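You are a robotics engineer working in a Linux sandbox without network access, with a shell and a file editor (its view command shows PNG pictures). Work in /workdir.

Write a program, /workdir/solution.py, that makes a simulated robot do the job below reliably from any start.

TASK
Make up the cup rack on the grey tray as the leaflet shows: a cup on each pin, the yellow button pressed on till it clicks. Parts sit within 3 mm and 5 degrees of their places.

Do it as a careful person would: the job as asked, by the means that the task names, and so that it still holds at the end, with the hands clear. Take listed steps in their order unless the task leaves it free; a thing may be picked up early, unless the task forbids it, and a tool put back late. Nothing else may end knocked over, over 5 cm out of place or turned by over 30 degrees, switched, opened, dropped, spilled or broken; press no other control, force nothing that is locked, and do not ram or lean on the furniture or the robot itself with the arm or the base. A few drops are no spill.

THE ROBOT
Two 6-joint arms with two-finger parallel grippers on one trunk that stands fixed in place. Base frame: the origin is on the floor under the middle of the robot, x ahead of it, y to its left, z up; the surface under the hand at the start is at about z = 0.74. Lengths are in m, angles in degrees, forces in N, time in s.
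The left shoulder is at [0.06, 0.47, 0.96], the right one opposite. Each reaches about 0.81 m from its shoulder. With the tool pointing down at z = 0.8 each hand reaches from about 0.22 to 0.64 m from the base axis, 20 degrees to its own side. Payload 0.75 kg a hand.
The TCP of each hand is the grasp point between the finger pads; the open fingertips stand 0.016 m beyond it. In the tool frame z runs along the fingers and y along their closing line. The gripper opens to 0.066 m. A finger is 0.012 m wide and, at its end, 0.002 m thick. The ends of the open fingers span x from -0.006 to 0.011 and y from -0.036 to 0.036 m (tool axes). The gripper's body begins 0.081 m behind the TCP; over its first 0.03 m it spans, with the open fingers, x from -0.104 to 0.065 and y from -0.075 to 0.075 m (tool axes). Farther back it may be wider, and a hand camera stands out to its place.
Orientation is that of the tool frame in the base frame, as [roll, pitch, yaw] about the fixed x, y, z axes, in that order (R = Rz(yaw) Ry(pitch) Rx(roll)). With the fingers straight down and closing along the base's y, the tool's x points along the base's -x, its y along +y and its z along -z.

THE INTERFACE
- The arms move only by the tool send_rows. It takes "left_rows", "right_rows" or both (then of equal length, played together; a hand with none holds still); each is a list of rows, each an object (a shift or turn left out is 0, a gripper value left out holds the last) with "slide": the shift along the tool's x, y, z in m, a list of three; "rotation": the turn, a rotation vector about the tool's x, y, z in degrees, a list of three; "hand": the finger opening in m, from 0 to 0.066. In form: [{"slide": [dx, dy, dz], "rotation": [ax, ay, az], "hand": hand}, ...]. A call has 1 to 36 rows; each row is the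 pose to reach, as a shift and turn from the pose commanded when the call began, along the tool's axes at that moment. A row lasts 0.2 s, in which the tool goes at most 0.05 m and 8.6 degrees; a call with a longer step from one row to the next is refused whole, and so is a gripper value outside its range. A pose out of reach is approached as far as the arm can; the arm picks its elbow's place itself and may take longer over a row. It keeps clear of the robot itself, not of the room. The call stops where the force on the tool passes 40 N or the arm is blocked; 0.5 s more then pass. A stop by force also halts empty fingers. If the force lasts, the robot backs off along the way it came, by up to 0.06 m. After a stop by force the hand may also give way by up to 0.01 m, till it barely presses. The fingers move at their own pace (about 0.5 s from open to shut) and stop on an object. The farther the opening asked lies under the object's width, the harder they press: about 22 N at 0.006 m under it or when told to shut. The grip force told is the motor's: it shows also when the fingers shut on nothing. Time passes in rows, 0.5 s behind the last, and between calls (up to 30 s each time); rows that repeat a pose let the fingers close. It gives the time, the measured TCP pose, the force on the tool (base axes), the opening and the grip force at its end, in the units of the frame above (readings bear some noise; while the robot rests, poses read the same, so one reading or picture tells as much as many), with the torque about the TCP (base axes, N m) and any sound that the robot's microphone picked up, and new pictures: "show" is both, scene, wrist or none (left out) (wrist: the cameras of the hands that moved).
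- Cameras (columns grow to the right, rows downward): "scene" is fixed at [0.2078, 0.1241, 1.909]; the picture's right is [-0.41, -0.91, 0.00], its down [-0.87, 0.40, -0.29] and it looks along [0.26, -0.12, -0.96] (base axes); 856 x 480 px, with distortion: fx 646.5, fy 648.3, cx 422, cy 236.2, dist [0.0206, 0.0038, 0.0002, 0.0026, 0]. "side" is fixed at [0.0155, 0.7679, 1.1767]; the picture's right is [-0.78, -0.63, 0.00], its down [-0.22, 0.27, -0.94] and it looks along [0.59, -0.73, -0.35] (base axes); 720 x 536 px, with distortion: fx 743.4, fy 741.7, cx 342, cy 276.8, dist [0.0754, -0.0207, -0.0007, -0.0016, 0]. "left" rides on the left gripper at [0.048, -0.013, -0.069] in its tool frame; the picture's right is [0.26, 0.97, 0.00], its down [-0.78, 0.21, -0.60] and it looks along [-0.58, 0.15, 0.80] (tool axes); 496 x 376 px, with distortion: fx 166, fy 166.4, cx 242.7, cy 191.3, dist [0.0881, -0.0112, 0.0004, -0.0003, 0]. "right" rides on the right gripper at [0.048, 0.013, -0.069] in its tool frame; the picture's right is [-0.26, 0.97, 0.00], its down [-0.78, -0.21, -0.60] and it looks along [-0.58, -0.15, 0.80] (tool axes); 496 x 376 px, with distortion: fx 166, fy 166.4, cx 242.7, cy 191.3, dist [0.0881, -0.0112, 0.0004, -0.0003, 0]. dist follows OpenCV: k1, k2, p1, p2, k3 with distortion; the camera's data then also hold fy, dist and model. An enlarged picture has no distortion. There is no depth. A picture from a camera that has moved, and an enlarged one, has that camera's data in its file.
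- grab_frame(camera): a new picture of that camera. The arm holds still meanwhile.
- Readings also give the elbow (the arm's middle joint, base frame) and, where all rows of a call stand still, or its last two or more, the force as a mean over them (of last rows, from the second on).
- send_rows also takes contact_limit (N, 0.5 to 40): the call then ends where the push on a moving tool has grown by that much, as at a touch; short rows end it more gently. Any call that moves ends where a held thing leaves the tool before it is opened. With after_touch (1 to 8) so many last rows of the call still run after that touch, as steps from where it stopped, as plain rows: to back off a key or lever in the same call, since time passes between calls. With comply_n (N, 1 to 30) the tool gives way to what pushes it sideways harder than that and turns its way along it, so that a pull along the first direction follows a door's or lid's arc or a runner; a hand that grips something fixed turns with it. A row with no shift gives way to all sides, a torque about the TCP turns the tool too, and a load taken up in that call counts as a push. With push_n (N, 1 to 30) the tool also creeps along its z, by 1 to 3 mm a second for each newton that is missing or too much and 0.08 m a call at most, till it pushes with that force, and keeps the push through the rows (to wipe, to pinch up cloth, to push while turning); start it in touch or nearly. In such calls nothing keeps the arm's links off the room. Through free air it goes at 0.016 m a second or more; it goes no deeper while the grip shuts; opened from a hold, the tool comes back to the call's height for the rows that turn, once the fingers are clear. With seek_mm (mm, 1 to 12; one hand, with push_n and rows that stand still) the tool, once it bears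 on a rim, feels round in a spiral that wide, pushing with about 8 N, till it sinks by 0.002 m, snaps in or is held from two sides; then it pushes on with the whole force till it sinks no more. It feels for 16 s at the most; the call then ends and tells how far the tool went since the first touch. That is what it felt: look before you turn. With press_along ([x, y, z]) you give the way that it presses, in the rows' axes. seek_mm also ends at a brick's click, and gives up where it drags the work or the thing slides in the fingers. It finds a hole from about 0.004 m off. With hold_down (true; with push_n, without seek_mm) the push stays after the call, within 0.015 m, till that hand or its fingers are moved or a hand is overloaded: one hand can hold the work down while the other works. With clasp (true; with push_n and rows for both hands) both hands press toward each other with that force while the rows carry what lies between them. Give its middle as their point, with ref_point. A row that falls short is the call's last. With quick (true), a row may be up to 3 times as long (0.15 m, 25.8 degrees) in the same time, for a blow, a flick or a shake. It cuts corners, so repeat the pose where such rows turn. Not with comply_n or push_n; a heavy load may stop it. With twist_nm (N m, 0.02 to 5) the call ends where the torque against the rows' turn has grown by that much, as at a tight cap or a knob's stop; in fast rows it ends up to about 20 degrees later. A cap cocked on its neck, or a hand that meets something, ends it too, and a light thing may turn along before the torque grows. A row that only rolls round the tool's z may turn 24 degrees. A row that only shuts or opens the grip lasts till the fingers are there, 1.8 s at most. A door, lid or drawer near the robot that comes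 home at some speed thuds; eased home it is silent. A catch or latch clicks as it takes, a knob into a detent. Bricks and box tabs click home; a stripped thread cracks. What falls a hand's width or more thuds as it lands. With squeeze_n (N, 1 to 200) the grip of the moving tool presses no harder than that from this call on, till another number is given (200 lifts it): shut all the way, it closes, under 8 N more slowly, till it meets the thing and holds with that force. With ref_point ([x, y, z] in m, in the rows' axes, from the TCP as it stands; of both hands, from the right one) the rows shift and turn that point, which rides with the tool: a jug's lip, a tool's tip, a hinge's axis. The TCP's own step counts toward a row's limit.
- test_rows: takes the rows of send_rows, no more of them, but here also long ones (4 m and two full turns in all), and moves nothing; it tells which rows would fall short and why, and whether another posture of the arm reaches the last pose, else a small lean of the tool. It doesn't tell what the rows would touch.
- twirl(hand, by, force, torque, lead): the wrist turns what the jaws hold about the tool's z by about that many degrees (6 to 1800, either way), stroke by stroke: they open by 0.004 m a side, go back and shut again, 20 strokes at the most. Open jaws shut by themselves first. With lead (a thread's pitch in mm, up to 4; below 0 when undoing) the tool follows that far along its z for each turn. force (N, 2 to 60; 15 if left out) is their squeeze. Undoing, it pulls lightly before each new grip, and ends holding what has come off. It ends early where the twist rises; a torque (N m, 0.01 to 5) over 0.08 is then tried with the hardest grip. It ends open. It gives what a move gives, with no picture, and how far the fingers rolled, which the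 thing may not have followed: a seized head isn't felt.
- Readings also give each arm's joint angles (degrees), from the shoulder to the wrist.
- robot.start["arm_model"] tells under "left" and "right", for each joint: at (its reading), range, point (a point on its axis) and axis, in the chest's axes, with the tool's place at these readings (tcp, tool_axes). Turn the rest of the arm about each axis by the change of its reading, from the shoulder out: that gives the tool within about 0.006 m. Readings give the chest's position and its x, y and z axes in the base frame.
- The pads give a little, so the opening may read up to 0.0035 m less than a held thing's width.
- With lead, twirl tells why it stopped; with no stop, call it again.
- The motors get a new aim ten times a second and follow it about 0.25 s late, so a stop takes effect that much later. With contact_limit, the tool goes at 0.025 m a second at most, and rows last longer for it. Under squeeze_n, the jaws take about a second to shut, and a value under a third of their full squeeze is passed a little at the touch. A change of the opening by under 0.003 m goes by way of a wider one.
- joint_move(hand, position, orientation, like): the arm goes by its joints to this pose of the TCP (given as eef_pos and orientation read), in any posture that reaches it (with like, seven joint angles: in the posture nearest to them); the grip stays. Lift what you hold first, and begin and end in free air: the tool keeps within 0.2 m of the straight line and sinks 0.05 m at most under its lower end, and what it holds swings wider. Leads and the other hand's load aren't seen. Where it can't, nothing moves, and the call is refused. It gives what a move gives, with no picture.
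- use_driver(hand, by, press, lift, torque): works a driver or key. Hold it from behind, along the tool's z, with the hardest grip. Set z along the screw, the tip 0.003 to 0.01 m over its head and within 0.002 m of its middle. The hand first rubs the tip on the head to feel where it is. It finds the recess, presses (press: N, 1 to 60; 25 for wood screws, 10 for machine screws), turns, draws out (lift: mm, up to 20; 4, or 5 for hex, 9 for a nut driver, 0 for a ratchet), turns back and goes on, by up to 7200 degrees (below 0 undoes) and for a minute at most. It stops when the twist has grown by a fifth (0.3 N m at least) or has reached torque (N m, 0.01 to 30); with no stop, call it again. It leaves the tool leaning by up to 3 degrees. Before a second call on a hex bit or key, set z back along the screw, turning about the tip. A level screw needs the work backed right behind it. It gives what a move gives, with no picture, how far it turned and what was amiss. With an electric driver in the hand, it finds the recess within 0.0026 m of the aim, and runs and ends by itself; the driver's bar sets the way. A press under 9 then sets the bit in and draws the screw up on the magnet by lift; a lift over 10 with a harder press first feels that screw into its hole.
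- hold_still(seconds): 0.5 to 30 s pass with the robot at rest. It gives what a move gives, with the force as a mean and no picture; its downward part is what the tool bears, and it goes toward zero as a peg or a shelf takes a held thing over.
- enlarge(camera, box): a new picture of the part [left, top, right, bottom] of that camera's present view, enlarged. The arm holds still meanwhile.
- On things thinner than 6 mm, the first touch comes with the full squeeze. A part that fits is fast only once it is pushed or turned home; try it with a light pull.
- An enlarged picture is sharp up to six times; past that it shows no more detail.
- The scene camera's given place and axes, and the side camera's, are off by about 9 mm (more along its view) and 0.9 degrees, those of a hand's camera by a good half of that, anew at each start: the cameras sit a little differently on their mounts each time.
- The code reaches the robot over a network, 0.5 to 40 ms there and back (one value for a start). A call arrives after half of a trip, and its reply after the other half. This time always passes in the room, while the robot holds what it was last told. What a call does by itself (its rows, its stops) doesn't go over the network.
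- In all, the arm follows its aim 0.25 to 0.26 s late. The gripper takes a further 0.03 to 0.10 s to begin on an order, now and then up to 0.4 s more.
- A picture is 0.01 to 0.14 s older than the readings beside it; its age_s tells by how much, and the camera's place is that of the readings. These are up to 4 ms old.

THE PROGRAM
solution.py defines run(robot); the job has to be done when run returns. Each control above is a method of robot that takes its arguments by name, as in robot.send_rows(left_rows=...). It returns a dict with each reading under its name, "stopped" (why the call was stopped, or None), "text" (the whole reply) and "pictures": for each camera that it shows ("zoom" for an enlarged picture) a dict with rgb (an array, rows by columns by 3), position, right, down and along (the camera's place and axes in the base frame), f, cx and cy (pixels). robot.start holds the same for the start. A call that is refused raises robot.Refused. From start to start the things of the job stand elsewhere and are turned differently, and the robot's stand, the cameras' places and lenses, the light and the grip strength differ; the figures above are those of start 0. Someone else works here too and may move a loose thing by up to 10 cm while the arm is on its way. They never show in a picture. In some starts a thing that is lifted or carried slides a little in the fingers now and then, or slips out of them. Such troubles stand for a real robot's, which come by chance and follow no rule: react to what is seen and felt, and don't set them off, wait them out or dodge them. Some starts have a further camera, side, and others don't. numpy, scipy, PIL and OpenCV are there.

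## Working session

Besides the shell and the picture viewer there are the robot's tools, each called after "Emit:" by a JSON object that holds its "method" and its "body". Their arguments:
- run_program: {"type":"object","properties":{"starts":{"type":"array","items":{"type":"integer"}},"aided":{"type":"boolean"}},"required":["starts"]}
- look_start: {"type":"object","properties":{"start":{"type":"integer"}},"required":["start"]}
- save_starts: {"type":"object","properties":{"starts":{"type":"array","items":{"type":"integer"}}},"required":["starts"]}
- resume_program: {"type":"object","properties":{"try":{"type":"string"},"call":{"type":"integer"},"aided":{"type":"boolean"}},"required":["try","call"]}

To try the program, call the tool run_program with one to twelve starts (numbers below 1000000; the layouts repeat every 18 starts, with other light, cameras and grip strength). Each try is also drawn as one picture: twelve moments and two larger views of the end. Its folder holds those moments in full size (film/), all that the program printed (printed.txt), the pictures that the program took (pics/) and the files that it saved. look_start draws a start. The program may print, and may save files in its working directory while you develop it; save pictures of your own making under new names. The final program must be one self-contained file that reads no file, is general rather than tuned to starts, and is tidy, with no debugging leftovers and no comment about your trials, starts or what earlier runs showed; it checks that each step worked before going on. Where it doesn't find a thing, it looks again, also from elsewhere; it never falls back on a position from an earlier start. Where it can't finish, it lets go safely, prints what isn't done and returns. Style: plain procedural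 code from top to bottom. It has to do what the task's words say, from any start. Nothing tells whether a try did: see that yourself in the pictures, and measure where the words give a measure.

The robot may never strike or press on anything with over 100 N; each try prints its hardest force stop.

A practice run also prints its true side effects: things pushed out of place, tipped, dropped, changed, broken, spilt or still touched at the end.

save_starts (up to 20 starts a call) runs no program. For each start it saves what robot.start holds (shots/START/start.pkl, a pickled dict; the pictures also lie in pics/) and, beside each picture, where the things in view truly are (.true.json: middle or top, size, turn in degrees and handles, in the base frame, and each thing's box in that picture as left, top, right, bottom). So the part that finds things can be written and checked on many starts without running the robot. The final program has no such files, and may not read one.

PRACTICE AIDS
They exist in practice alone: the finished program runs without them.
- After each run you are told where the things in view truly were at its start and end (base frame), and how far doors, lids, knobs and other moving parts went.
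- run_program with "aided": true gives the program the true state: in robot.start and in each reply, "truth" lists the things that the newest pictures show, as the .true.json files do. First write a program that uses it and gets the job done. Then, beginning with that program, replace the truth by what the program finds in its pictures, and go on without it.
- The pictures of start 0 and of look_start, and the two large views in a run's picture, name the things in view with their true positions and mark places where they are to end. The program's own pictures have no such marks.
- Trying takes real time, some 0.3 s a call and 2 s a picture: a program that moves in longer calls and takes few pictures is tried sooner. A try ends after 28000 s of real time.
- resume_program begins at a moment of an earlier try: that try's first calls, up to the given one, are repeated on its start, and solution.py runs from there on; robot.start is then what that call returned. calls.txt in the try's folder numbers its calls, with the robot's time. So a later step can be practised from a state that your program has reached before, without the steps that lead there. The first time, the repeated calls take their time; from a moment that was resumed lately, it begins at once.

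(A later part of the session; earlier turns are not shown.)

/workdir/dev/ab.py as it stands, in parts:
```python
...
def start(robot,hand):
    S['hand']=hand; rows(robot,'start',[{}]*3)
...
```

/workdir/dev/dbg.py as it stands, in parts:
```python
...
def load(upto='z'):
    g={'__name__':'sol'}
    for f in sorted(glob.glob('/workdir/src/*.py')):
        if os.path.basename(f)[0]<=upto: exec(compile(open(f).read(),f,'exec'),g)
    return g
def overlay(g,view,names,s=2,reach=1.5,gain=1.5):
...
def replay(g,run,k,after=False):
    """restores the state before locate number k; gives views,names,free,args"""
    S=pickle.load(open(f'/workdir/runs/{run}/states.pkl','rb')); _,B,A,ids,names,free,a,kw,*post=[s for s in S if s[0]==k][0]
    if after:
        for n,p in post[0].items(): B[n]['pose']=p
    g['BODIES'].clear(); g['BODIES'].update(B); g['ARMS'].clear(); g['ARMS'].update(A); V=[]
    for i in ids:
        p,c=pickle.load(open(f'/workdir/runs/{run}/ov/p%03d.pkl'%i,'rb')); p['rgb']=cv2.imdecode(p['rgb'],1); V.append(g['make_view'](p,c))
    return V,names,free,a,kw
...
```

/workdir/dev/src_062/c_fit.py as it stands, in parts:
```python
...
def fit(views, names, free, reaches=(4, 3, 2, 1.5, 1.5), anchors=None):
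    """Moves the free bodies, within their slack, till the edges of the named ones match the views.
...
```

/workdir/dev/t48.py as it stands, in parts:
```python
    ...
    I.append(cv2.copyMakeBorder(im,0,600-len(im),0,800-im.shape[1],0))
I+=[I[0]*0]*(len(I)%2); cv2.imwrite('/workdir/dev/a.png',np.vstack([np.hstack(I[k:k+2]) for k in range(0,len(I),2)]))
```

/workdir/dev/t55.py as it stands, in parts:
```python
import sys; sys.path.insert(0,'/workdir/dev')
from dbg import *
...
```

View /workdir/runs/062_start402/film.png

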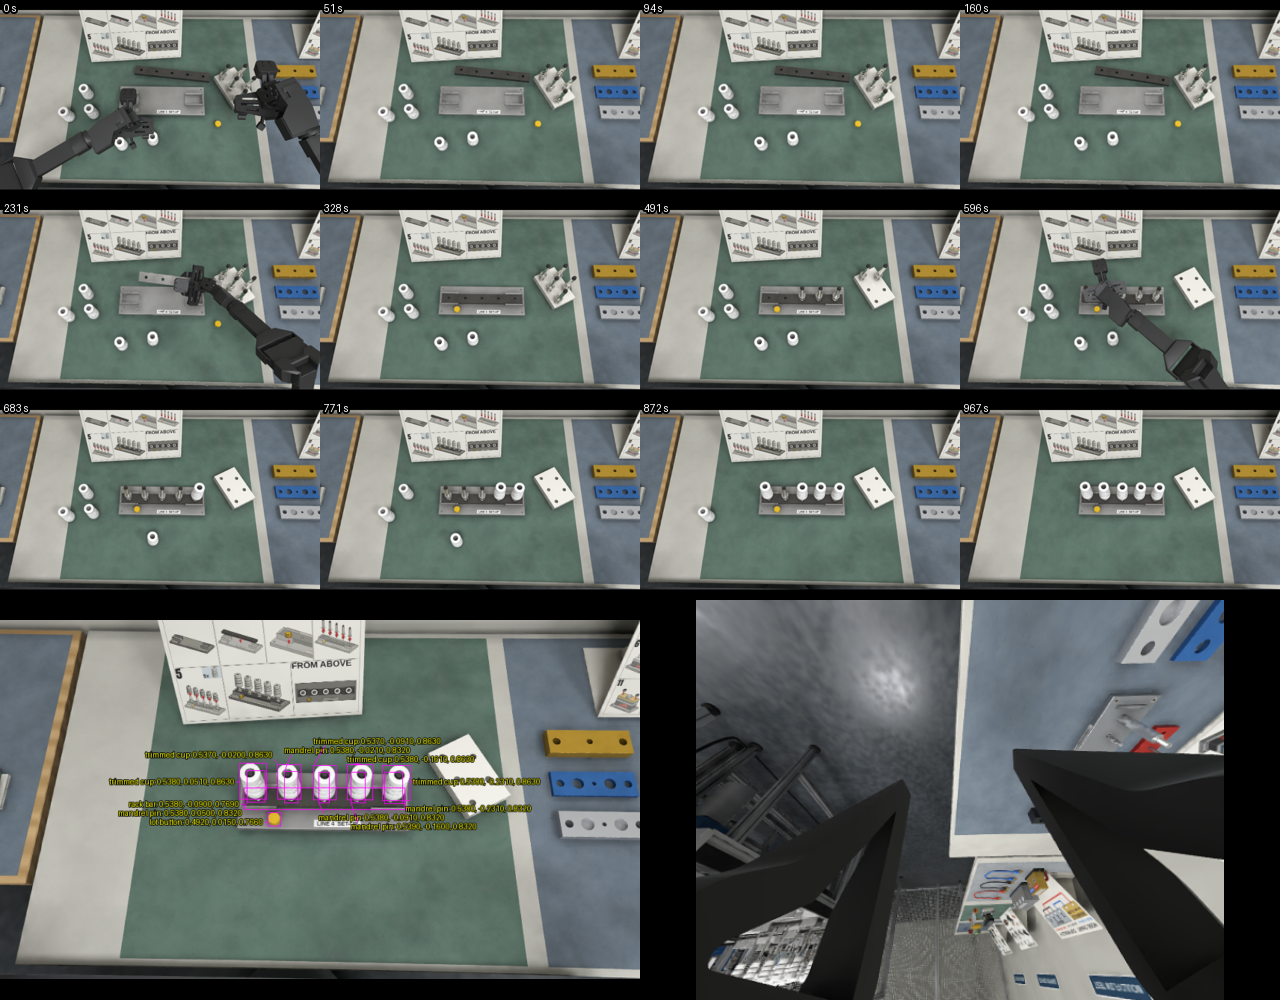

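```bash
cd /workdir; cat src/c_fit.py; cat dev/build.py
```

```text
# ---------------------------------------------------------------- fitting shapes to pictures
# BODIES holds everything that has a pose: parts, hands, fingers and cameras. A body's pose
# is given in the frame of its parent, or in the room's if it has none.

BODIES = {}


def add_body(name, kind, frame, parent=None):
    BODIES[name] = {"kind": kind, "pose": frame, "parent": parent}


def lineage(name):
    return [] if name is None else [name] + lineage(BODIES[name]["parent"])


def where(name):
    body = BODIES[name]
    return body["pose"] if body["parent"] is None else where(body["parent"]) @ body["pose"]


def attach(name, parent, frame=None):
    """Lets a body ride on another, from the pose in the room that it has or is given."""
    frame = where(name) if frame is None else frame
    BODIES[name].update(parent=parent, pose=frame if parent is None else inverse(where(parent)) @ frame)


def poses_of(names):
    return {name: BODIES[name]["pose"] for name in names}


def set_poses(poses):
    for name, frame in poses.items():
        BODIES[name]["pose"] = frame


def with_riders(name):
    return [other for other in BODIES if name in lineage(other)]


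def named(kind):
    return [name for name, body in BODIES.items() if body["kind"] == kind]


def camera_pose(picture):
    left, _, right = np.linalg.svd(np.c_[picture["right"], picture["down"], picture["along"]])
    return pose(picture["position"], left @ right)


def make_view(picture, camera):
    """A picture made ready for fitting; camera names the body that took it."""
    image = cv2.GaussianBlur(picture["rgb"].astype(np.float32), (0, 0), 0.7)
    image *= 110 / max(np.percentile(image, 80), 25)
    return {"image": image, "camera": camera, "size": np.array(image.shape[1::-1]),
            "f": np.array([picture["f"], picture.get("fy", picture["f"])]),
            "centre": np.array([picture["cx"], picture["cy"]]), "dist": picture.get("dist", np.zeros(5))}


def project(view, points):
    """Pixels of points given in the camera's frame; far outside for those that it cannot see."""
    flat = points[..., :2] / np.maximum(points[..., 2:], 1e-4)
    x, y = flat[..., 0], flat[..., 1]
    r2 = np.minimum(x * x + y * y, 4.0)
    k1, k2, p1, p2, k3 = view["dist"]
    bent = flat * (1 + r2 * (k1 + r2 * (k2 + r2 * k3)))[..., None]
    bent += np.stack([2 * p1 * x * y + p2 * (r2 + 2 * x * x), p1 * (r2 + 2 * y * y) + 2 * p2 * x * y], -1) \
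        * (r2 < 4.0)[..., None]
    return np.clip(bent * view["f"] + view["centre"], -9999, 9999)


def in_picture(view, pixels, border=3):
    return ((pixels > border) & (pixels < view["size"] - 1 - border)).all(-1)


def colours(image, pixels):
    flat = pixels.reshape(-1, 2).astype(np.float32)
    flat = np.vstack([flat, np.zeros((-len(flat) % 512, 2), np.float32)]).reshape(-1, 512, 2)
    found = cv2.remap(image, flat, None, cv2.INTER_LINEAR, borderMode=cv2.BORDER_REPLICATE)
    return found.reshape(-1, *image.shape[2:])[:pixels.size // 2].reshape(pixels.shape[:-1] + image.shape[2:])


def edges_seen_from(kind, eye):
    """The edges of a shape that face an eye, outlines included, in the shape's frame."""
    form = SHAPES[kind]
    rows = [form["edges"]]
    reach = max(length(eye[:2]), 1e-6)
    for r0, z0, r1, z1 in form["flanks"]:
        slope = (r0 - r1) / (z1 - z0)
        cosine = (r0 * MM - slope * (eye[2] - z0 * MM)) / reach
        if abs(cosine) < 0.95:
            for sign in (1, -1):
                angle = np.arctan2(eye[1], eye[0]) + sign * np.arccos(cosine)
                out = np.array([np.cos(angle), np.sin(angle), 0])
                rows.append(line(r0 * out + z0 * UP, r1 * out + z1 * UP, unit(eye), spacing=2))
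    rows = np.vstack(rows)
    toward = unit(eye - rows[:, :3])
    return rows[np.maximum((toward * rows[:, 6:9]).sum(1), (toward * rows[:, 9:12]).sum(1)) > 0.08]


def hidden(camera, points, owner):
    """Which points of the room lie behind some body, or within a hair of the outline of another."""
    out = np.zeros(len(points), bool)
    eye = where(camera)[:3, 3]
    for name, body in BODIES.items():
        if body["kind"] not in SHAPES or name == BODIES[camera]["parent"]:
            continue
        into = inverse(where(name))
        start = carry(into, eye)
        rays = carry(into, points) - start
        span = length(rays)
        grow = -0.4 * MM if name == owner else 1.5 * MM if name[:4] in ("left", "righ") else 0.3 * MM
        short = 1 - (0 if name == owner else 2.5 * MM) / span
        for part in SHAPES[body["kind"]]["solids"]:
            along = np.clip(rays @ (part["middle"] - start) / span ** 2, 0, 1)
            near = np.flatnonzero(~out & (length(start + along[:, None] * rays - part["middle"])
                                          < part["radius"] + 2 * MM))
            if len(near) == 0:
                continue
            planes = part["planes"]
            rate = rays[near] @ planes[:, :3].T
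            rate[rate == 0] = 1e-12
            cross = (grow - planes[:, 3] - planes[:, :3] @ start) / rate
            enter = np.where(rate < 0, cross, 0).max(1)
            leave = np.where(rate > 0, cross, 1).min(1)
            out[near] = enter < np.minimum(leave, short[near])
    return out


def samples(view, name):
    """The edge rows of a body that a view should show, thinned to one in about three pixels."""
    frame, camera = where(name), where(view["camera"])
    rows = edges_seen_from(BODIES[name]["kind"], carry(inverse(frame), camera[:3, 3]))
    into = inverse(camera) @ frame
    pixels = project(view, carry(into, rows[:, :3]))
    apart = length(project(view, carry(into, rows[:, :3] + rows[:, 3:6] * rows[:, 16:])) - pixels)
    stride = np.clip(np.floor(3 / (apart + 1e-6)), 1, 4)
    rows[:, 15] *= np.minimum(apart * stride / 3, 1.5)
    rows = rows[in_picture(view, pixels) & (np.arange(len(rows)) % stride == 0)]
    return rows[~hidden(view["camera"], carry(frame, rows[:, :3]), name)]


def in_image(view, into, rows):
    """Camera points, pixels, unit normals and the side that should be brighter, for edge rows."""
    points = carry(into, rows[:, :3])
    pixels = project(view, points)
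    along = unit(project(view, points + 2e-4 * rows[:, 3:6] @ into[:3, :3].T) - pixels)
    normals = np.c_[-along[:, 1], along[:, 0]]
    brighter = project(view, points + 2e-4 * rows[:, 12:15] @ into[:3, :3].T) - pixels
    return points, pixels, normals, np.sign((brighter * normals).sum(1))


def find_edges(view, pixels, normals, signs, reach):
    """How far along each normal the likeliest edge lies, and how clear it is (0 to 1)."""
    count = int(np.ceil(reach * 1.5)) + 2
    steps = np.arange(-count, count + 1)
    along = np.c_[normals[:, 1], -normals[:, 0]]
    grid = pixels[:, None] + steps[:, None] * normals[:, None]
    profile = sum(colours(view["image"], grid + side * along[:, None]) for side in (-1, 0, 1)) / 3
    slope = (profile[:, 2:] - profile[:, :-2]) / 2
    strength = length(slope) / np.sqrt(3) * np.sqrt(60 / (profile[:, 1:-1].mean(2) + 10))
    inner = strength[:, 1:-1]
    peak = (inner >= strength[:, :-2]) & (inner > strength[:, 2:])
    peak &= slope[:, 1:-1].sum(2) * signs[:, None] >= 0
    clear = np.clip(inner - 0.7, 0, None)
    clear = peak * clear / (clear + 2.5)
    best = (clear * np.exp(-0.5 * (steps[2:-2] / reach) ** 2)).argmax(1)
    index = np.arange(len(best))
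    before, at, after = (strength[index, best + k] for k in range(3))
    offset = steps[2:-2][best] + np.clip(0.5 * (before - after) / np.minimum(before - 2 * at + after, -1e-6), -1, 1)
    return offset, clear[index, best] * in_picture(view, pixels + offset[:, None] * normals, 2)


def slack(shift, angle):
    """How far a pose may be off, as a covariance: mm and degrees, one figure or one for each axis."""
    return np.diag((np.r_[np.broadcast_to(shift, 3) * MM, np.radians(np.broadcast_to(angle, 3))] + 1e-6) ** 2)


def slack_about(name, frame, spread):
    """A body's slack, where it is known for shifts and turns in another frame of the room."""
    local = inverse(frame) @ where(name)
    back = local[:3, :3].T
    change = np.block([[back, back @ np.cross(np.eye(3), local[:3, 3]).T], [np.zeros((3, 3)), back]])
    return change @ spread @ change.T


def edge_terms(view, name, rows, target, normals, free):
    """The pixel errors of a body's edges and how they change with the poses of the free bodies."""
    camera = where(view["camera"])
    room = carry(where(name), rows[:, :3])
    points = carry(inverse(camera), room)
    pull = normals * view["f"] / points[:, 2:]
    pull = np.c_[pull, -(pull * points[:, :2]).sum(1) / points[:, 2]] @ camera[:3, :3].T
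    jacobian = np.zeros((len(rows), 6 * len(free)))
    for k, body in enumerate(free):
        sign = (body in lineage(name)) - (body in lineage(view["camera"]))
        if sign:
            frame = where(body)
            jacobian[:, 6 * k:6 * k + 6] = sign * np.c_[pull @ frame[:3, :3],
                                                        np.cross(room - frame[:3, 3], pull) @ frame[:3, :3]]
    return ((project(view, points) - target) * normals).sum(1), jacobian


def fit(views, names, free, reaches=(4, 3, 2, 1.5, 1.5), anchors=None):
    """Moves the free bodies, within their slack, till the edges of the named ones match the views.

    Gives for each named body the weight of its edges that should show and the share that was found,
    and the slack that remains for the first free body.
    """
    anchors = {name: (anchors or {}).get(name, BODIES[name]["pose"]) for name in free}
    hessian = stiffness = np.linalg.inv(block_diag(*free.values())) if free else np.eye(6)
    for number, reach in enumerate(reaches):
        if number % 3 == 0:
            sets = [(view, name, samples(view, name)) for view in views for name in names]
            sets = [entry for entry in sets if len(entry[2])]
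        found = []
        for view, name, rows in sets:
            _, pixels, normals, signs = in_image(view, inverse(where(view["camera"])) @ where(name), rows)
            offset, clear = find_edges(view, pixels, normals, signs, reach)
            found.append((view, name, rows, pixels + offset[:, None] * normals, normals, clear))
        for _ in range(2 if free else 0):
            hessian = stiffness.copy()
            gradient = stiffness @ np.concatenate([untwist(inverse(anchors[n]) @ BODIES[n]["pose"]) for n in free])
            for view, name, rows, target, normals, clear in found:
                error, jacobian = edge_terms(view, name, rows, target, normals, free)
                weight = 0.5 * rows[:, 15] * clear / (1 + (error / (0.6 * reach)) ** 2) ** 2 / max(0.5 * reach, 1)
                hessian += jacobian.T @ (jacobian * weight[:, None])
                gradient += jacobian.T @ (weight * error)
            for name, step in zip(free, np.linalg.solve(hessian, -gradient).reshape(-1, 6)):
                BODIES[name]["pose"] = BODIES[name]["pose"] @ twist(step)
    totals = {name: np.zeros(2) for name in names}
    for view, name, rows, target, normals, clear in found:
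        error = edge_terms(view, name, rows, target, normals, {})[0]
        totals[name] += rows[:, 15].sum(), rows[:, 15] @ (np.minimum(2 * clear, 1) * np.exp(-(error / 1.3) ** 2))
    matches = {name: (shown, matched / max(shown, 1e-6)) for name, (shown, matched) in totals.items()}
    return matches, np.linalg.inv(hessian)[:6, :6]


def overall(matches):
    shown, share = np.reshape(list(matches.values()), (-1, 2)).T
    return np.sqrt(shown) @ share / (np.sqrt(shown).sum() + 0.2)


def edge_maps(view, blur):
    """For each of twelve directions, how near a clear edge lies that brightens that way."""
    if ("maps", blur) not in view:
        image = view["image"]
        across, down = (cv2.Sobel(image, -1, *order, scale=1 / 8) for order in ((1, 0), (0, 1)))
        size = np.sqrt((across ** 2 + down ** 2).mean(2) * 60 / (image.mean(2) + 10))
        angle = np.arctan2(down.sum(2), across.sum(2))
        clear = np.clip(size - 0.9, 0, None)
        clear = clear / (clear + 2.5) * (size / (cv2.dilate(size, np.ones((3, 3))) + 1e-6)) ** 2
        disc = cv2.getStructuringElement(cv2.MORPH_ELLIPSE, (2 * blur - 1, 2 * blur - 1))
        maps = np.array([cv2.GaussianBlur(cv2.dilate(clear * np.clip(np.cos(angle - k * np.pi / 6), 0, 1) ** 8, disc),
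                                          (0, 0), 0.5 * blur) for k in range(12)], np.float32)
        view["maps", blur] = np.concatenate([maps, np.maximum(maps, np.roll(maps, 6, 0))])
    return view["maps", blur]


def edge_scores(view, pixels, normals, signs, weights, blur):
    """The mean edge match of each set of pixels; the last axis but one runs along a set."""
    normals = normals * np.where(signs < 0, -1, 1)[..., None]
    layer = np.round(np.arctan2(normals[..., 1], normals[..., 0]) * 6 / np.pi).astype(int) % 12 + 12 * (signs == 0)
    spots = np.clip(np.round(pixels).astype(int), 0, view["size"] - 1)
    match = edge_maps(view, blur)[layer, spots[..., 1], spots[..., 0]] * in_picture(view, pixels, 1)
    return (match * weights).sum(-1) / weights.sum(-1)


def search(view, names, body, spread, count, tries):
    """The likeliest distinct poses of a body that may be off by the given slack."""
    camera, frame = inverse(where(view["camera"])), where(body)
    sets = [(name, samples(view, name)) for name in names]
    seen = [in_image(view, camera @ where(name), rows) + (rows[:, 15],) for name, rows in sets if len(rows)]
    if not seen:
        return []
    columns = [np.concatenate(column) for column in zip(*seen)]
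    points, first, normals, signs, weights = (column[::len(column) // 200 + 1] for column in columns)
    root = np.linalg.cholesky(spread).T

    def rate(steps, blur):
        moves = twist(steps @ root)
        moves = camera @ frame @ (inverse(moves) if body in lineage(view["camera"]) else moves) @ inverse(camera @ frame)
        pixels = project(view, carry(moves.astype(np.float32), points.astype(np.float32)))
        return edge_scores(view, pixels, normals, signs, weights, blur) - 0.002 * (steps ** 2).sum(1), pixels

    shift = np.median(length(rate(RANDOM.normal(size=(30, 6)), 2)[1] - first))
    blur = 2 if shift < 7 else 4
    steps = RANDOM.normal(size=(tries, 6)) * RANDOM.choice((0.6, 1, 1.5), (tries, 1))
    scores, pixels = map(np.concatenate, zip(*[rate(part, blur) for part in np.array_split(steps, tries // 1000 + 1)]))
    seeds = []
    for _ in range(3 * count):
        top = scores.argmax()
        step = steps[top]
        scores[length(pixels[:, ::8] - pixels[top, ::8]).mean(1) < 1.5 * blur] = -1
        for size, sharp in ((0.4, blur), (0.2, 2), (0.1, 2)):
            near = step + np.vstack([np.zeros(6), size * RANDOM.normal(size=(120, 6))])
            rating, spots = rate(near, sharp)
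            step = near[rating.argmax()]
        seeds.append((rating.max(), step, spots[rating.argmax()]))
    best = []
    for _, step, spots in sorted(seeds, key=lambda seed: -seed[0]):
        if all(length(spots - other).mean() > 2 for _, other in best):
            best.append((BODIES[body]["pose"] @ twist(step @ root), spots))
    return [frame for frame, _ in best[:count]]


def locate(views, names, free, enough=0.7, count=2, tries=2000, stray=None):
    """Like fit, but where that matches poorly, the first free body and a stray one are sought farther off."""
    anchors = poses_of(free)
    first = next(iter(free))
    strays = [name for name in names if stray in free and stray in lineage(name)]

    def attempt(poses):
        set_poses(poses)
        matches, left = fit(views, names, free, anchors=anchors)
        steps = {name: untwist(inverse(anchors[name]) @ BODIES[name]["pose"]) for name in (first, stray) if name in free}
        cost = sum(0.002 * step @ np.linalg.solve(free[name], step) for name, step in steps.items())
        return {"rating": overall(matches) - cost, "matches": matches, "left": left, "poses": poses_of(free)}

    def seek(body, shown, poses):
        set_poses(poses)
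        return [attempt({**poses, body: seed}) for seed in search(views[0], shown, body, free[body], count, tries)]

    results = [attempt(anchors)]
    if results[0]["rating"] < enough:
        results += seek(first, names, anchors)
    if strays and overall({name: max(results, key=itemgetter("rating"))["matches"][name] for name in strays}) < 0.7:
        results.sort(key=lambda result: -overall({n: m for n, m in result["matches"].items() if n not in strays}))
        results += seek(stray, strays, {**results[0]["poses"], stray: anchors[stray]})
    best = max(results, key=itemgetter("rating"))
    set_poses(best["poses"])
    return best["matches"], best["left"]


import sys,glob,os
# usage: build.py [upto] [extra files...]
upto=sys.argv[1] if len(sys.argv)>1 else 'z'
s=''.join(open(f).read() for f in sorted(glob.glob('/workdir/src/*.py')) if os.path.basename(f)[0]<=upto)
for f in sys.argv[2:]: s+='\n'+open(f).read()
open('/workdir/solution.py','w').write(s.rstrip()+'\n'); compile(s,'solution.py','exec'); print(len(s.splitlines()),'lines')
```

```bash
cd /workdir; grep -n "find \|survey\|look_with_hand" runs/062_start402/trace.txt | head -70 | cut -c1-190; grep -c "LOST \['" runs/05[69]_*/trace.txt runs/040_*/trace.txt runs/046_*/trace.txt | grep -v ":0"
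```

```text
10:[0 c6 15s] << find ('tray', array([ 527.3, -101.1]))
11:[0 c6 17s] << find ('leaflet', array([730.7,  14.1]))
12:[0 c6 20s] << find ('block', array([ 586.9, -414.5]))
13:[0 c6 20s] << find ('bar', array([ 655. , -147.6]))
14:[0 c6 20s] << find ('button', array([ 427.5, -335.9]))
15:[0 c6 21s] << find ('cup 1', array([467.4, 188.5]))
16:[0 c6 21s] << find ('cup 2', array([553.5, 219.2]))
17:[0 c6 21s] << find ('cup 3', array([454.5, 288.9]))
18:[0 c6 21s] << find ('cup 4', 'lost')
19:[0 c6 21s] << find ('cup 5', 'lost')
20:[1 c8 27s] == survey pin 1:182/0.79 pin 2:184/0.73 pin 3:184/0.76 pin 4:157/0.83 pin 5:172/0.79 LOST ['cup 4', 'cup 5']
26:[3 c10 35s] << find ('cup 4', 'lost')
27:[3 c10 35s] << find ('cup 5', 'lost')
28:[3 c10 35s] << look_with_hand (True, 'left', -42)
37:[5 c13 52s] << find ('cup 4', 'lost')
38:[5 c13 52s] << find ('cup 5', 'lost')
39:[5 c13 52s] << look_with_hand (True, 'right', -42)
43:[5 c15 60s] << find ('cup 4', 'lost')
44:[5 c15 60s] << find ('cup 5', 'lost')
45:[6 c17 63s] == survey tray:273/0.79 leaflet:161/0.97 bar:197/0.90 block:122/0.74 button:41/0.69 cup 1:41/0.76 cup 2:44/0.76 cup 3:46/0.76 pin 1:182/0.79 pin 2:184/0.74 pin 3:184/0.77 pin 
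46:[6 c18 65s] << find ('cup 4', 'lost')
47:[6 c18 66s] << find ('cup 5', 'lost')
48:[6 c19 69s] << find ('cup 4', 'lost')
49:[6 c19 70s] << find ('cup 5', 'lost')
50:[6 c20 73s] << find ('cup 4', 'lost')
51:[6 c20 73s] << find ('cup 5', 'lost')
52:[6 c21 76s] << find ('cup 4', 'lost')
53:[6 c21 77s] << find ('cup 5', 'lost')
54:[6 c22 80s] << find ('cup 4', 'lost')
55:[6 c22 80s] << find ('cup 5', 'lost')
56:[6 c23 83s] << find ('cup 4', 'lost')
57:[6 c23 84s] << find ('cup 5', 'lost')
58:[6 c24 87s] << find ('cup 4', 'lost')
59:[6 c24 87s] << find ('cup 5', 'lost')
60:[6 c25 90s] << find ('cup 4', 'lost')
61:[6 c25 90s] << find ('cup 5', 'lost')
62:[6 c26 92s] << find ('cup 4', 'lost')
63:[6 c26 93s] << find ('cup 5', 'lost')
64:[6 c27 95s] << find ('cup 4', 'lost')
65:[6 c27 97s] << find ('cup 5', 'lost')
70:[7 c29 104s] << find ('cup 4', 'lost')
71:[7 c29 105s] << find ('cup 5', 'lost')
72:[7 c29 105s] << look_with_hand (True, 'left', -45)
80:[8 c32 115s] << find ('cup 4', array([356. , -66.3]))
81:[8 c32 115s] << find ('cup 5', 'lost')
82:[8 c32 115s] << look_with_hand (True, 'right', -45)
90:[9 c35 124s] << find ('cup 5', 'lost')
91:[9 c35 124s] << look_with_hand (True, 'left', -5)
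99:[10 c38 133s] << find ('cup 5', 'lost')
100:[10 c38 133s] << look_with_hand (True, 'right', -5)
108:[11 c41 144s] << find ('cup 5', 'lost')
109:[11 c41 144s] << look_with_hand (True, 'left', -70)
119:[12 c46 158s] << find ('cup 5', array([333.9,  57.2]))
120:[12 c46 158s] << look_with_hand (True, 'right', -70)
155:[16 c66 195s] == survey tray:273/0.79 leaflet:161/0.97 bar:198/0.91 block:122/0.74 button:41/0.69 cup 1:41/0.76 cup 2:44/0.76 cup 3:46/0.76 cup 4:33/0.65 cup 5:34/0.64 pin 1:182/0.80 pin
185:[20 c83 228s] == survey tray:273/0.79 leaflet:161/0.98 bar:198/0.89 block:122/0.74 button:41/0.69 cup 1:41/0.76 cup 2:44/0.76 cup 3:46/0.76 cup 4:33/0.65 cup 5:34/0.64 pin 1:181/0.80 pin
273:[38 c128 329s] == survey tray:272/0.77 leaflet:161/0.97 block:122/0.74 button:41/0.69 cup 1:41/0.76 cup 2:44/0.76 cup 3:46/0.76 cup 4:33/0.64 cup 5:34/0.66 pin 1:181/0.80 pin 2:183/0.75 
338:[49 c172 400s] == survey tray:267/0.79 leaflet:161/0.97 block:122/0.74 cup 1:41/0.76 cup 2:44/0.76 cup 3:46/0.76 cup 4:33/0.64 cup 5:34/0.66 pin 1:181/0.81 pin 2:183/0.75 pin 3:183/0.76 
394:[62 c210 461s] == survey tray:254/0.78 leaflet:161/0.97 block:123/0.74 cup 1:41/0.76 cup 2:44/0.76 cup 3:46/0.76 cup 4:33/0.65 cup 5:34/0.66 pin 1:181/0.80 pin 2:183/0.72 pin 4:157/0.80 
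470:[80 c267 551s] == survey tray:253/0.77 leaflet:161/0.97 block:128/0.74 cup 1:41/0.76 cup 2:44/0.76 cup 3:46/0.76 cup 4:33/0.64 cup 5:34/0.66 pin 1:181/0.81 pin 2:183/0.67 pin 4:156/0.80 
526:[93 c307 623s] == survey tray:252/0.77 leaflet:161/0.97 block:128/0.73 cup 1:41/0.76 cup 2:44/0.76 cup 3:46/0.76 cup 4:33/0.65 cup 5:34/0.67 pin 1:181/0.78 pin 4:186/0.79 pin 2:187/0.76 
607:[111 c374 733s] == survey tray:242/0.75 leaflet:161/0.97 block:134/0.74 cup 1:41/0.76 cup 2:45/0.76 cup 3:46/0.76 cup 4:33/0.65 cup 5:34/0.67 pin 1:182/0.76 pin 2:187/0.76 pin 3:191/0.76
688:[129 c426 837s] == survey tray:241/0.76 leaflet:161/0.97 block:143/0.75 cup 1:41/0.76 cup 2:44/0.75 cup 3:46/0.76 cup 4:33/0.65 cup 5:34/0.67 pin 1:186/0.78 pin 2:185/0.73 pin 3:191/0.77
746:[143 c471 927s] == survey tray:230/0.77 leaflet:161/0.97 block:143/0.75 cup 1:41/0.76 cup 2:45/0.76 cup 3:46/0.76 cup 4:33/0.65 cup 5:117/0.78 pin 1:186/0.76 pin 2:187/0.75 pin 4:190/0.7
802:[157 c507 999s] == survey tray:227/0.77 leaflet:161/0.97 block:143/0.75 cup 1:41/0.75 cup 2:45/0.75 cup 3:45/0.76 cup 4:114/0.76 cup 5:117/0.77 pin 1:186/0.76 pin 2:187/0.75 pin 4:190/0.
853:[169 c541 1069s] == survey tray:226/0.78 leaflet:161/0.96 block:143/0.75 cup 1:33/0.62 cup 2:45/0.75 cup 3:45/0.75 cup 4:114/0.76 cup 5:117/0.77 pin 1:186/0.76 pin 2:187/0.75 pin 4:189/0
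909:[183 c579 1150s] == survey tray:222/0.77 leaflet:161/0.96 block:143/0.76 cup 2:44/0.75 cup 3:45/0.75 cup 1:112/0.75 cup 4:114/0.76 cup 5:117/0.77 pin 1:186/0.78 pin 4:189/0.79 button:121
967:[197 c624 1240s] == survey tray:211/0.76 leaflet:161/0.96 block:143/0.76 cup 3:45/0.74 cup 1:112/0.75 cup 2:118/0.72 cup 4:112/0.76 cup 5:117/0.79 pin 1:186/0.78 button:121/0.67 LOST []
1019:[209 c660 1300s] == survey tray:212/0.76 leaflet:161/0.95 block:143/0.77 cup 3:34/0.66 cup 1:112/0.74 cup 2:118/0.73 cup 4:112/0.75 cup 5:117/0.78 pin 1:186/0.80 button:121/0.70 LOST []
1077:[223 c702 1376s] == survey tray:208/0.75 leaflet:161/0.94 block:144/0.77 cup 1:112/0.74 cup 2:118/0.74 cup 3:112/0.73 cup 4:114/0.77 cup 5:117/0.76 button:121/0.66 LOST []
runs/056_start309/trace.txt:2
runs/056_start311/trace.txt:2
runs/059_start310/trace.txt:1
runs/059_start316/trace.txt:8
runs/059_start319/trace.txt:11
runs/046_start222/trace.txt:8
runs/046_start223/trace.txt:10
runs/046_start230/trace.txt:1
```

```bash
cd /workdir; cat > dev/t57.py <<'E'
import sys; sys.path.insert(0,'/workdir/dev')
from dbg import *
g=load(); run='062_start402'
V,names,*_=replay(g,run,16); v=V[0]
P=[]
S=pickle.load(open(f'/workdir/runs/{run}/states.pkl','rb'))
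for i in range(1,22):
    p,c=pickle.load(open(f'/workdir/runs/{run}/ov/p%03d.pkl'%i,'rb')); print(i,c,round(p['f']),end='; ')
im=overlay(g,v,g['named']('cup'),4,gain=1.0)
raw=cv2.resize(np.clip(v['image'][:,:,::-1],0,255).astype('u1'),None,fx=4,fy=4,interpolation=cv2.INTER_CUBIC)
cv2.imwrite('/workdir/dev/a.png',np.hstack([raw[780:1680,520:1820][::1,::1],im[780:1680,520:1820]])[:, :])
E
python3 dev/t57.py; ls shots | wc -l
```

```text
1 scene camera 641; 2 scene camera 1752; 3 scene camera 1935; 4 left camera 166; 5 right camera 166; 6 scene camera 641; 7 scene camera 1752; 8 scene camera 1935; 9 scene camera 1602; 10 scene camera 1601; 11 scene camera 1606; 12 scene camera 1607; 13 scene camera 1605; 14 scene camera 1607; 15 scene camera 1606; 16 scene camera 1607; 17 scene camera 1608; 18 scene camera 1608; 19 left camera 166; 20 right camera 166; 21 left camera 166; 18
```

View /workdir/dev/a.png

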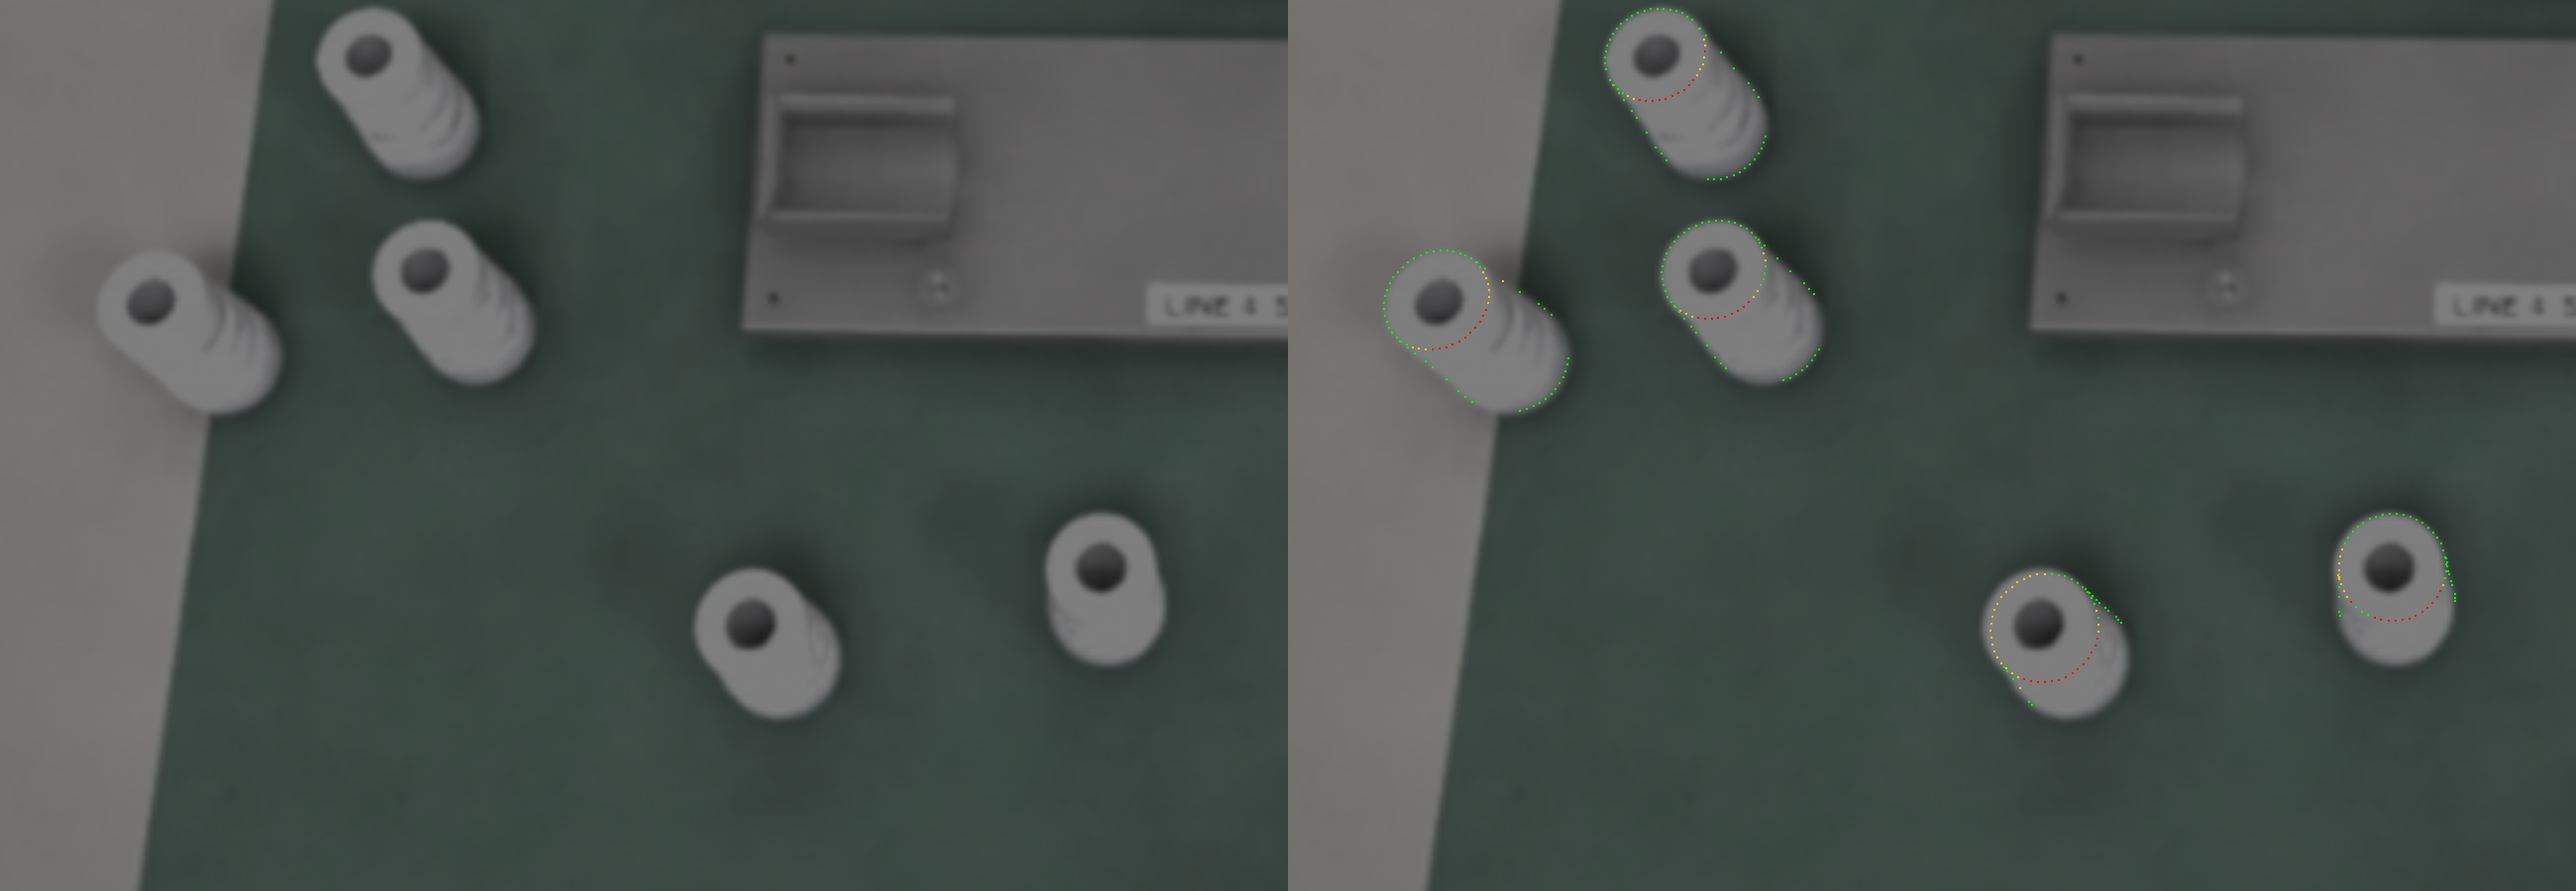

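Emit:
{"method": "save_starts", "body": {"starts": [1000,1001,1002,1003,1004,1005,1006,1007,1008,1009,1010,1011,1012,1013,1014,1015,1016,1017,1018,1019]}}

```text
shots/1000: start.pkl, pics/000_scene.true.json, pics/000_right.true.json, pics/000_left.true.json, pics/000_side.true.json
shots/1001: start.pkl, pics/000_scene.true.json, pics/000_right.true.json, pics/000_left.true.json, pics/000_side.true.json
shots/1002: start.pkl, pics/000_scene.true.json, pics/000_right.true.json, pics/000_left.true.json, pics/000_side.true.json
shots/1003: start.pkl, pics/000_scene.true.json, pics/000_right.true.json, pics/000_left.true.json, pics/000_side.true.json
shots/1004: start.pkl, pics/000_scene.true.json, pics/000_right.true.json, pics/000_left.true.json, pics/000_side.true.json
shots/1005: start.pkl, pics/000_scene.true.json, pics/000_right.true.json, pics/000_left.true.json, pics/000_side.true.json
shots/1006: start.pkl, pics/000_scene.true.json, pics/000_right.true.json, pics/000_left.true.json, pics/000_side.true.json
shots/1007: start.pkl, pics/000_scene.true.json, pics/000_right.true.json, pics/000_left.true.json, pics/000_side.true.json
shots/1008: start.pkl, pics/000_scene.true.json, pics/000_right.true.json, pics/000_left.true.json, pics/000_side.true.json
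shots/1009: start.pkl, pics/000_scene.true.json, pics/000_right.true.json, pics/000_left.true.json, pics/000_side.true.json
shots/1010: start.pkl, pics/000_scene.true.json, pics/000_right.true.json, pics/000_left.true.json, pics/000_side.true.json
shots/1011: start.pkl, pics/000_scene.true.json, pics/000_right.true.json, pics/000_left.true.json, pics/000_side.true.json
shots/1012: start.pkl, pics/000_scene.true.json, pics/000_right.true.json, pics/000_left.true.json, pics/000_side.true.json
shots/1013: start.pkl, pics/000_scene.true.json, pics/000_right.true.json, pics/000_left.true.json, pics/000_side.true.json
shots/1014: start.pkl, pics/000_scene.true.json, pics/000_right.true.json, pics/000_left.true.json, pics/000_side.true.json
shots/1015: start.pkl, pics/000_scene.true.json, pics/000_right.true.json, pics/000_left.true.json, pics/000_side.true.json
shots/1016: start.pkl, pics/000_scene.true.json, pics/000_right.true.json, pics/000_left.true.json, pics/000_side.true.json
shots/1017: start.pkl, pics/000_scene.true.json, pics/000_right.true.json, pics/000_left.true.json, pics/000_side.true.json
shots/1018: start.pkl, pics/000_scene.true.json, pics/000_right.true.json, pics/000_left.true.json, pics/000_side.true.json
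shots/1019: start.pkl, pics/000_scene.true.json, pics/000_right.true.json, pics/000_left.true.json, pics/000_side.true.json
```

```bash
cd /workdir; ls shots; ls shots/1000 shots/1000/pics; python3 -c "
import json; d=json.load(open(sorted(__import__('glob').glob('shots/1000/pics/*scene*true.json'))[0])); print(type(d)); print(str(d)[:900])"; ls -d runs/0[456]*/ov | wc -l; df -h /workdir | tail -1
```

```text
0
1
10
1000
1001
1002
1003
1004
1005
1006
1007
1008
1009
1010
1011
1012
1013
1014
1015
1016
1017
1018
1019
11
12
13
14
15
16
17
2
3
4
5
6
7
8
9
shots/1000:
pics
start.pkl

shots/1000/pics:
000_left.json
000_left.png
000_left.true.json
000_right.json
000_right.png
000_right.true.json
000_scene.json
000_scene.png
000_scene.true.json
000_side.json
000_side.png
000_side.true.json
<class 'dict'>
{'time_s': 0.0, 'things': [{'name': 'rack bar', 'centre': [0.633, -0.147, 0.749], 'size': [0.34, 0.04, 0.018], 'yaw': -98.0, 'tilt': 0, 'foot_top_z': [0.74, 0.758], 'box': [319, 128, 429, 220]}, {'name': 'mandrel pin', 'centre': [0.407, -0.338, 0.824], 'size': [0.03, 0.03, 0.143], 'yaw': -102.0, 'tilt': 0, 'foot_top_z': [0.753, 0.896], 'box': [484, 144, 501, 175]}, {'name': 'trimmed cup', 'centre': [0.645, 0.128, 0.784], 'size': [0.046, 0.046, 0.088], 'yaw': -64.0, 'tilt': 0, 'foot_top_z': [0.74, 0.828], 'box': [281, 231, 307, 256]}, {'name': 'mandrel pin', 'centre': [0.465, -0.35, 0.824], 'size': [0.03, 0.03, 0.143], 'yaw': -102.0, 'tilt': 0, 'foot_top_z': [0.753, 0.896], 'box': [470, 127, 484, 158]}, {'name': 'trimmed cup', 'centre': [0.504, 0.202, 0.784], 'size': [0.046, 0.046, 0.088], 'yaw': -124.0, 'tilt': 0, 'foot_top_z': [0.74, 0.828], 'box': [301, 294, 328, 316]}, {'name': 'mandr
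79
/dev/vda        252G   20G   62G  25% /
```

```bash
cd /workdir; cat > dev/t58.py <<'E'
import sys; sys.path.insert(0,'/workdir/dev')
from dbg import *
import json,re,collections
def truth():
    T=collections.defaultdict(dict)
    for f in glob.glob('/workdir/shots/*/pics/*.true.json'):
        L=int(f.split('/')[3])%18
        for t in json.load(open(f))['things']:
            if 'centre' in t: T[L][(t['name'],*t['centre'])]=1
    return T
def pictures():
    for d in sorted(glob.glob('/workdir/runs/0[456]*/ov')):
        r=d.split('/')[3]
        if int(r[:3]) in (40,46,53,56,59,62) and os.path.exists(d+'/p001.pkl'):
            p,c=pickle.load(open(d+'/p001.pkl','rb')); p['rgb']=cv2.imdecode(p['rgb'],1); yield r,int(r[9:]),p
    for d in sorted(glob.glob('/workdir/shots/*')):
        yield 'shot'+d.split('/')[3],int(d.split('/')[3]),pickle.load(open(d+'/start.pkl','rb'))['pictures']['scene']
class R: pass
def setup(g,p):
    g['BODIES'].clear(); r=R(); r.start={'pictures':{'scene':p}}; g['set_up_things'](r); return g['make_view'](p,'scene camera')
if __name__=='__main__':
    g=load(); T=truth(); out=[]; part=int(sys.argv[1])
    for k,(r,n,p) in enumerate(pictures()):
        if k%2!=part: continue
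        v=setup(g,p); log=[]; fit=g['fit']
        def f2(views,names,free,*a,**kw):
            m=fit(views,names,free,*a,**kw)
            if 'scene camera' in free:
                n0=names[0]; extra=None
                if n0=='cup 1':
                    into=g['inverse'](g['where']('scene camera'))@g['where'](n0)
                    extra=[g['colours'](v['image'],g['project'](v,g['carry'](into,(rad*g['ring'](12)+87.5*g['UP'])*1e-3))).mean(1) for rad in (5,14.5)]
                log.append((n0,g['where'](n0)[:2,3],g['overall'](m[0]),m[0][n0][0],extra,g['heading'](g['where'](n0)[:3,0])))
            return m
        g['fit']=f2; g['find_lost'](v); g['fit']=fit
        out.append((r,n,log,{n:g['where'](n)[:3,3] for n in g['BODIES']},(p['rgb'].min(2)>250).mean()))
    pickle.dump((out,dict(T)),open('/workdir/dev/t58_%d.pkl'%part,'wb'))
E
export OMP_NUM_THREADS=1 OPENBLAS_NUM_THREADS=1; time (python3 dev/t58.py 0 & python3 dev/t58.py 1; wait)
cat > dev/t59.py <<'E'
import pickle,numpy as np
np.set_printoptions(precision=2,suppress=True,linewidth=200)
out=[]
for k in (0,1): o,T=pickle.load(open('/workdir/dev/t58_%d.pkl'%k,'rb')); out+=o
N={'tray':'grey set-up tray','block':'pin block','bar':'rack bar','button':'lot button','cup 1':'trimmed cup'}
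for name,tn in N.items():
    good=[];bad=[]
    for r,n,log,B,sat in out:
        P=np.array([t[1:3] for t in T[n%18] if t[0]==tn]); L=[l for l in log if l[0]==name]
        if not len(P): continue
        for p in P:
            c=[l for l in L if np.linalg.norm(l[1]-p)<.04]
            if c: l=max(c,key=lambda l:l[2]); good.append((l[2],r,l[3],l[4]))
            elif r[0]=='0': good.append((0,r,0,None))
        bad+=[(l[2],r,l[3],l[4],l[1]) for l in L if np.linalg.norm(l[1]-P,axis=1).min()>.045]
    def s(x): return '%.2f %s %d'%x[:3]+(' h%.2f'%(np.median(x[3][0])/np.sort(x[3][1])[1]) if x[3] else '')
    print(name,'TRUE runs',[s(x) for x in sorted([x for x in good if x[1][0]=='0'],key=lambda x:x[0])[:8]])
    print(name,'TRUE shots',[s(x) for x in sorted([x for x in good if x[1][0]=='s'],key=lambda x:x[0])[:8]])
    print(name,'FALSE',[s(x)+str(x[4]) for x in sorted(bad,key=lambda x:-x[0])[:10]])
    if name=='cup 1':
        h=lambda x:np.median(x[3][0])/np.sort(x[3][1])[1]
        print('hole true',np.percentile([h(x) for x in good if x[3] and x[0]>.6],[0,5,50,95,99,100]))
        print('false w/ hole',[s(x)+str(x[4]) for x in sorted([x for x in bad if h(x)<.8],key=lambda x:-x[0])[:14]])
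E
python3 dev/t59.py
```

```text
tray TRUE runs ['0.65 056_start312 222', '0.66 040_start216 189', '0.67 059_start313 199', '0.67 059_start316 201', '0.69 062_start399 200', '0.70 046_start234 216', '0.70 059_start318 188', '0.70 059_start310 179']
tray TRUE shots ['0.49 shot1010 189', '0.54 shot10 199', '0.57 shot1008 203', '0.58 shot1003 242', '0.59 shot1005 155', '0.60 shot1018 184', '0.60 shot0 239', '0.60 shot13 168']
tray FALSE ['0.53 shot12 110[0.79 0.03]', '0.48 shot17 220[0.55 0.09]', '0.47 shot12 165[0.79 0.03]', '0.46 059_start329 182[0.75 0.01]', '0.46 062_start400 171[0.67 0.02]', '0.46 062_start397 135[ 0.76 -0.06]', '0.46 shot1002 127[0.79 0.03]', '0.46 059_start329 182[0.76 0.01]', '0.46 shot3 228[ 0.5  -0.13]', '0.46 062_start407 185[ 0.74 -0.14]']
block TRUE runs ['0.66 040_start218 93', '0.68 062_start409 65', '0.69 062_start402 122', '0.70 053_start229 76', '0.70 059_start319 69', '0.70 053_start240 103', '0.70 040_start210 102', '0.71 046_start222 71']
block TRUE shots ['0.47 shot6 92', '0.60 shot8 87', '0.60 shot8 87', '0.63 shot15 70', '0.63 shot1008 86', '0.64 shot1004 70', '0.65 shot13 70', '0.67 shot1 61']
block FALSE ['0.40 062_start398 72[ 0.73 -0.6 ]', '0.40 062_start398 72[ 0.74 -0.5 ]', '0.39 shot1013 73[ 0.72 -0.67]', '0.39 shot5 59[ 0.72 -0.66]', '0.39 shot0 73[ 0.75 -0.68]', '0.39 shot1013 72[ 0.72 -0.67]', '0.38 040_start218 94[ 0.73 -0.45]', '0.38 shot1010 77[ 0.76 -0.48]', '0.38 059_start324 83[ 0.74 -0.71]', '0.38 053_start228 78[ 0.74 -0.68]']
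bar TRUE runs ['0.00 059_start310 0', '0.44 059_start313 154', '0.66 056_start306 150', '0.68 059_start324 136', '0.69 053_start232 173', '0.70 056_start317 155', '0.70 053_start227 147', '0.71 040_start213 161']
bar TRUE shots ['0.70 shot0 179', '0.71 shot1011 150', '0.71 shot1011 150', '0.71 shot1010 136', '0.72 shot9 155', '0.72 shot1016 135', '0.74 shot1015 120', '0.74 shot3 167']
bar FALSE ['0.84 046_start222 114[ 0.67 -0.19]', '0.82 062_start402 169[ 0.65 -0.22]', '0.79 062_start402 131[ 0.64 -0.29]', '0.75 shot1014 112[ 0.67 -0.22]', '0.74 056_start312 134[ 0.68 -0.2 ]', '0.73 053_start240 145[ 0.66 -0.19]', '0.73 040_start215 158[0.69 0.28]', '0.72 062_start413 156[0.68 0.26]', '0.72 shot17 153[0.7  0.24]', '0.72 062_start407 140[ 0.64 -0.19]']
button TRUE runs ['0.00 046_start225 0', '0.68 062_start402 41', '0.71 053_start240 34', '0.71 059_start314 29', '0.71 059_start314 29', '0.72 046_start224 28', '0.72 046_start224 28', '0.72 053_start229 24']
button TRUE shots ['0.70 shot12 34', '0.70 shot0 31', '0.70 shot1002 35', '0.71 shot3 30', '0.71 shot3 30', '0.72 shot5 24', '0.73 shot1003 36', '0.74 shot1011 26']
button FALSE ['0.00 046_start220 0[ 0.8  -0.13]']
cup 1 TRUE runs ['0.55 056_start309 21 h0.08', '0.55 056_start309 21 h0.08', '0.60 046_start230 21 h0.08', '0.62 053_start240 28 h0.35', '0.65 062_start402 33 h0.44', '0.66 062_start402 34 h0.45', '0.68 053_start240 29 h0.36', '0.75 062_start402 45 h0.55']
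cup 1 TRUE shots ['0.38 shot4 36 h5.39', '0.43 shot1010 33 h1.23', '0.45 shot2 31 h1.96', '0.45 shot2 31 h1.96', '0.47 shot1017 22 h1.81', '0.54 shot4 36 h5.73', '0.56 shot2 35 h0.41', '0.56 shot2 35 h0.41']
cup 1 FALSE ['0.64 046_start225 23 h1.10[0.31 0.16]', '0.64 059_start313 23 h1.11[0.38 0.1 ]', '0.63 040_start217 24 h1.26[0.26 0.14]', '0.61 shot5 28 h1.22[0.61 0.35]', '0.61 053_start228 33 h1.07[ 0.78 -0.68]', '0.60 040_start213 28 h1.30[0.52 0.17]', '0.60 062_start405 28 h1.12[0.43 0.26]', '0.60 shot0 29 h1.16[0.52 0.18]', '0.59 shot1008 32 h1.25[0.76 0.01]', '0.59 062_start410 38 h1.01[ 0.77 -0.73]']
hole true [0.02 0.21 0.35 0.47 0.69 2.05]
false w/ hole ['0.47 shot1017 28 h0.74[ 0.71 -0.09]', '0.43 062_start413 43 h0.73[ 0.75 -0.63]', '0.43 shot1017 29 h0.80[ 0.71 -0.17]', '0.42 040_start215 43 h0.77[ 0.76 -0.6 ]', '0.41 059_start318 37 h0.79[ 0.73 -0.76]', '0.41 shot1001 29 h0.52[ 0.41 -0.7 ]', '0.40 shot6 34 h0.50[ 0.54 -0.4 ]', '0.39 shot1001 28 h0.79[ 0.41 -0.6 ]', '0.38 shot8 25 h0.43[ 0.46 -0.26]', '0.36 shot0 37 h0.65[ 0.74 -0.06]', '0.26 053_start229 21 h0.53[ 0.6  -0.47]', '0.24 056_start311 22 h0.52[ 0.53 -0.36]', '0.21 062_start402 33 h0.39[ 0.6  -0.48]']
real	3m40.995s
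user	7m5.611s
sys	0m7.972s
```

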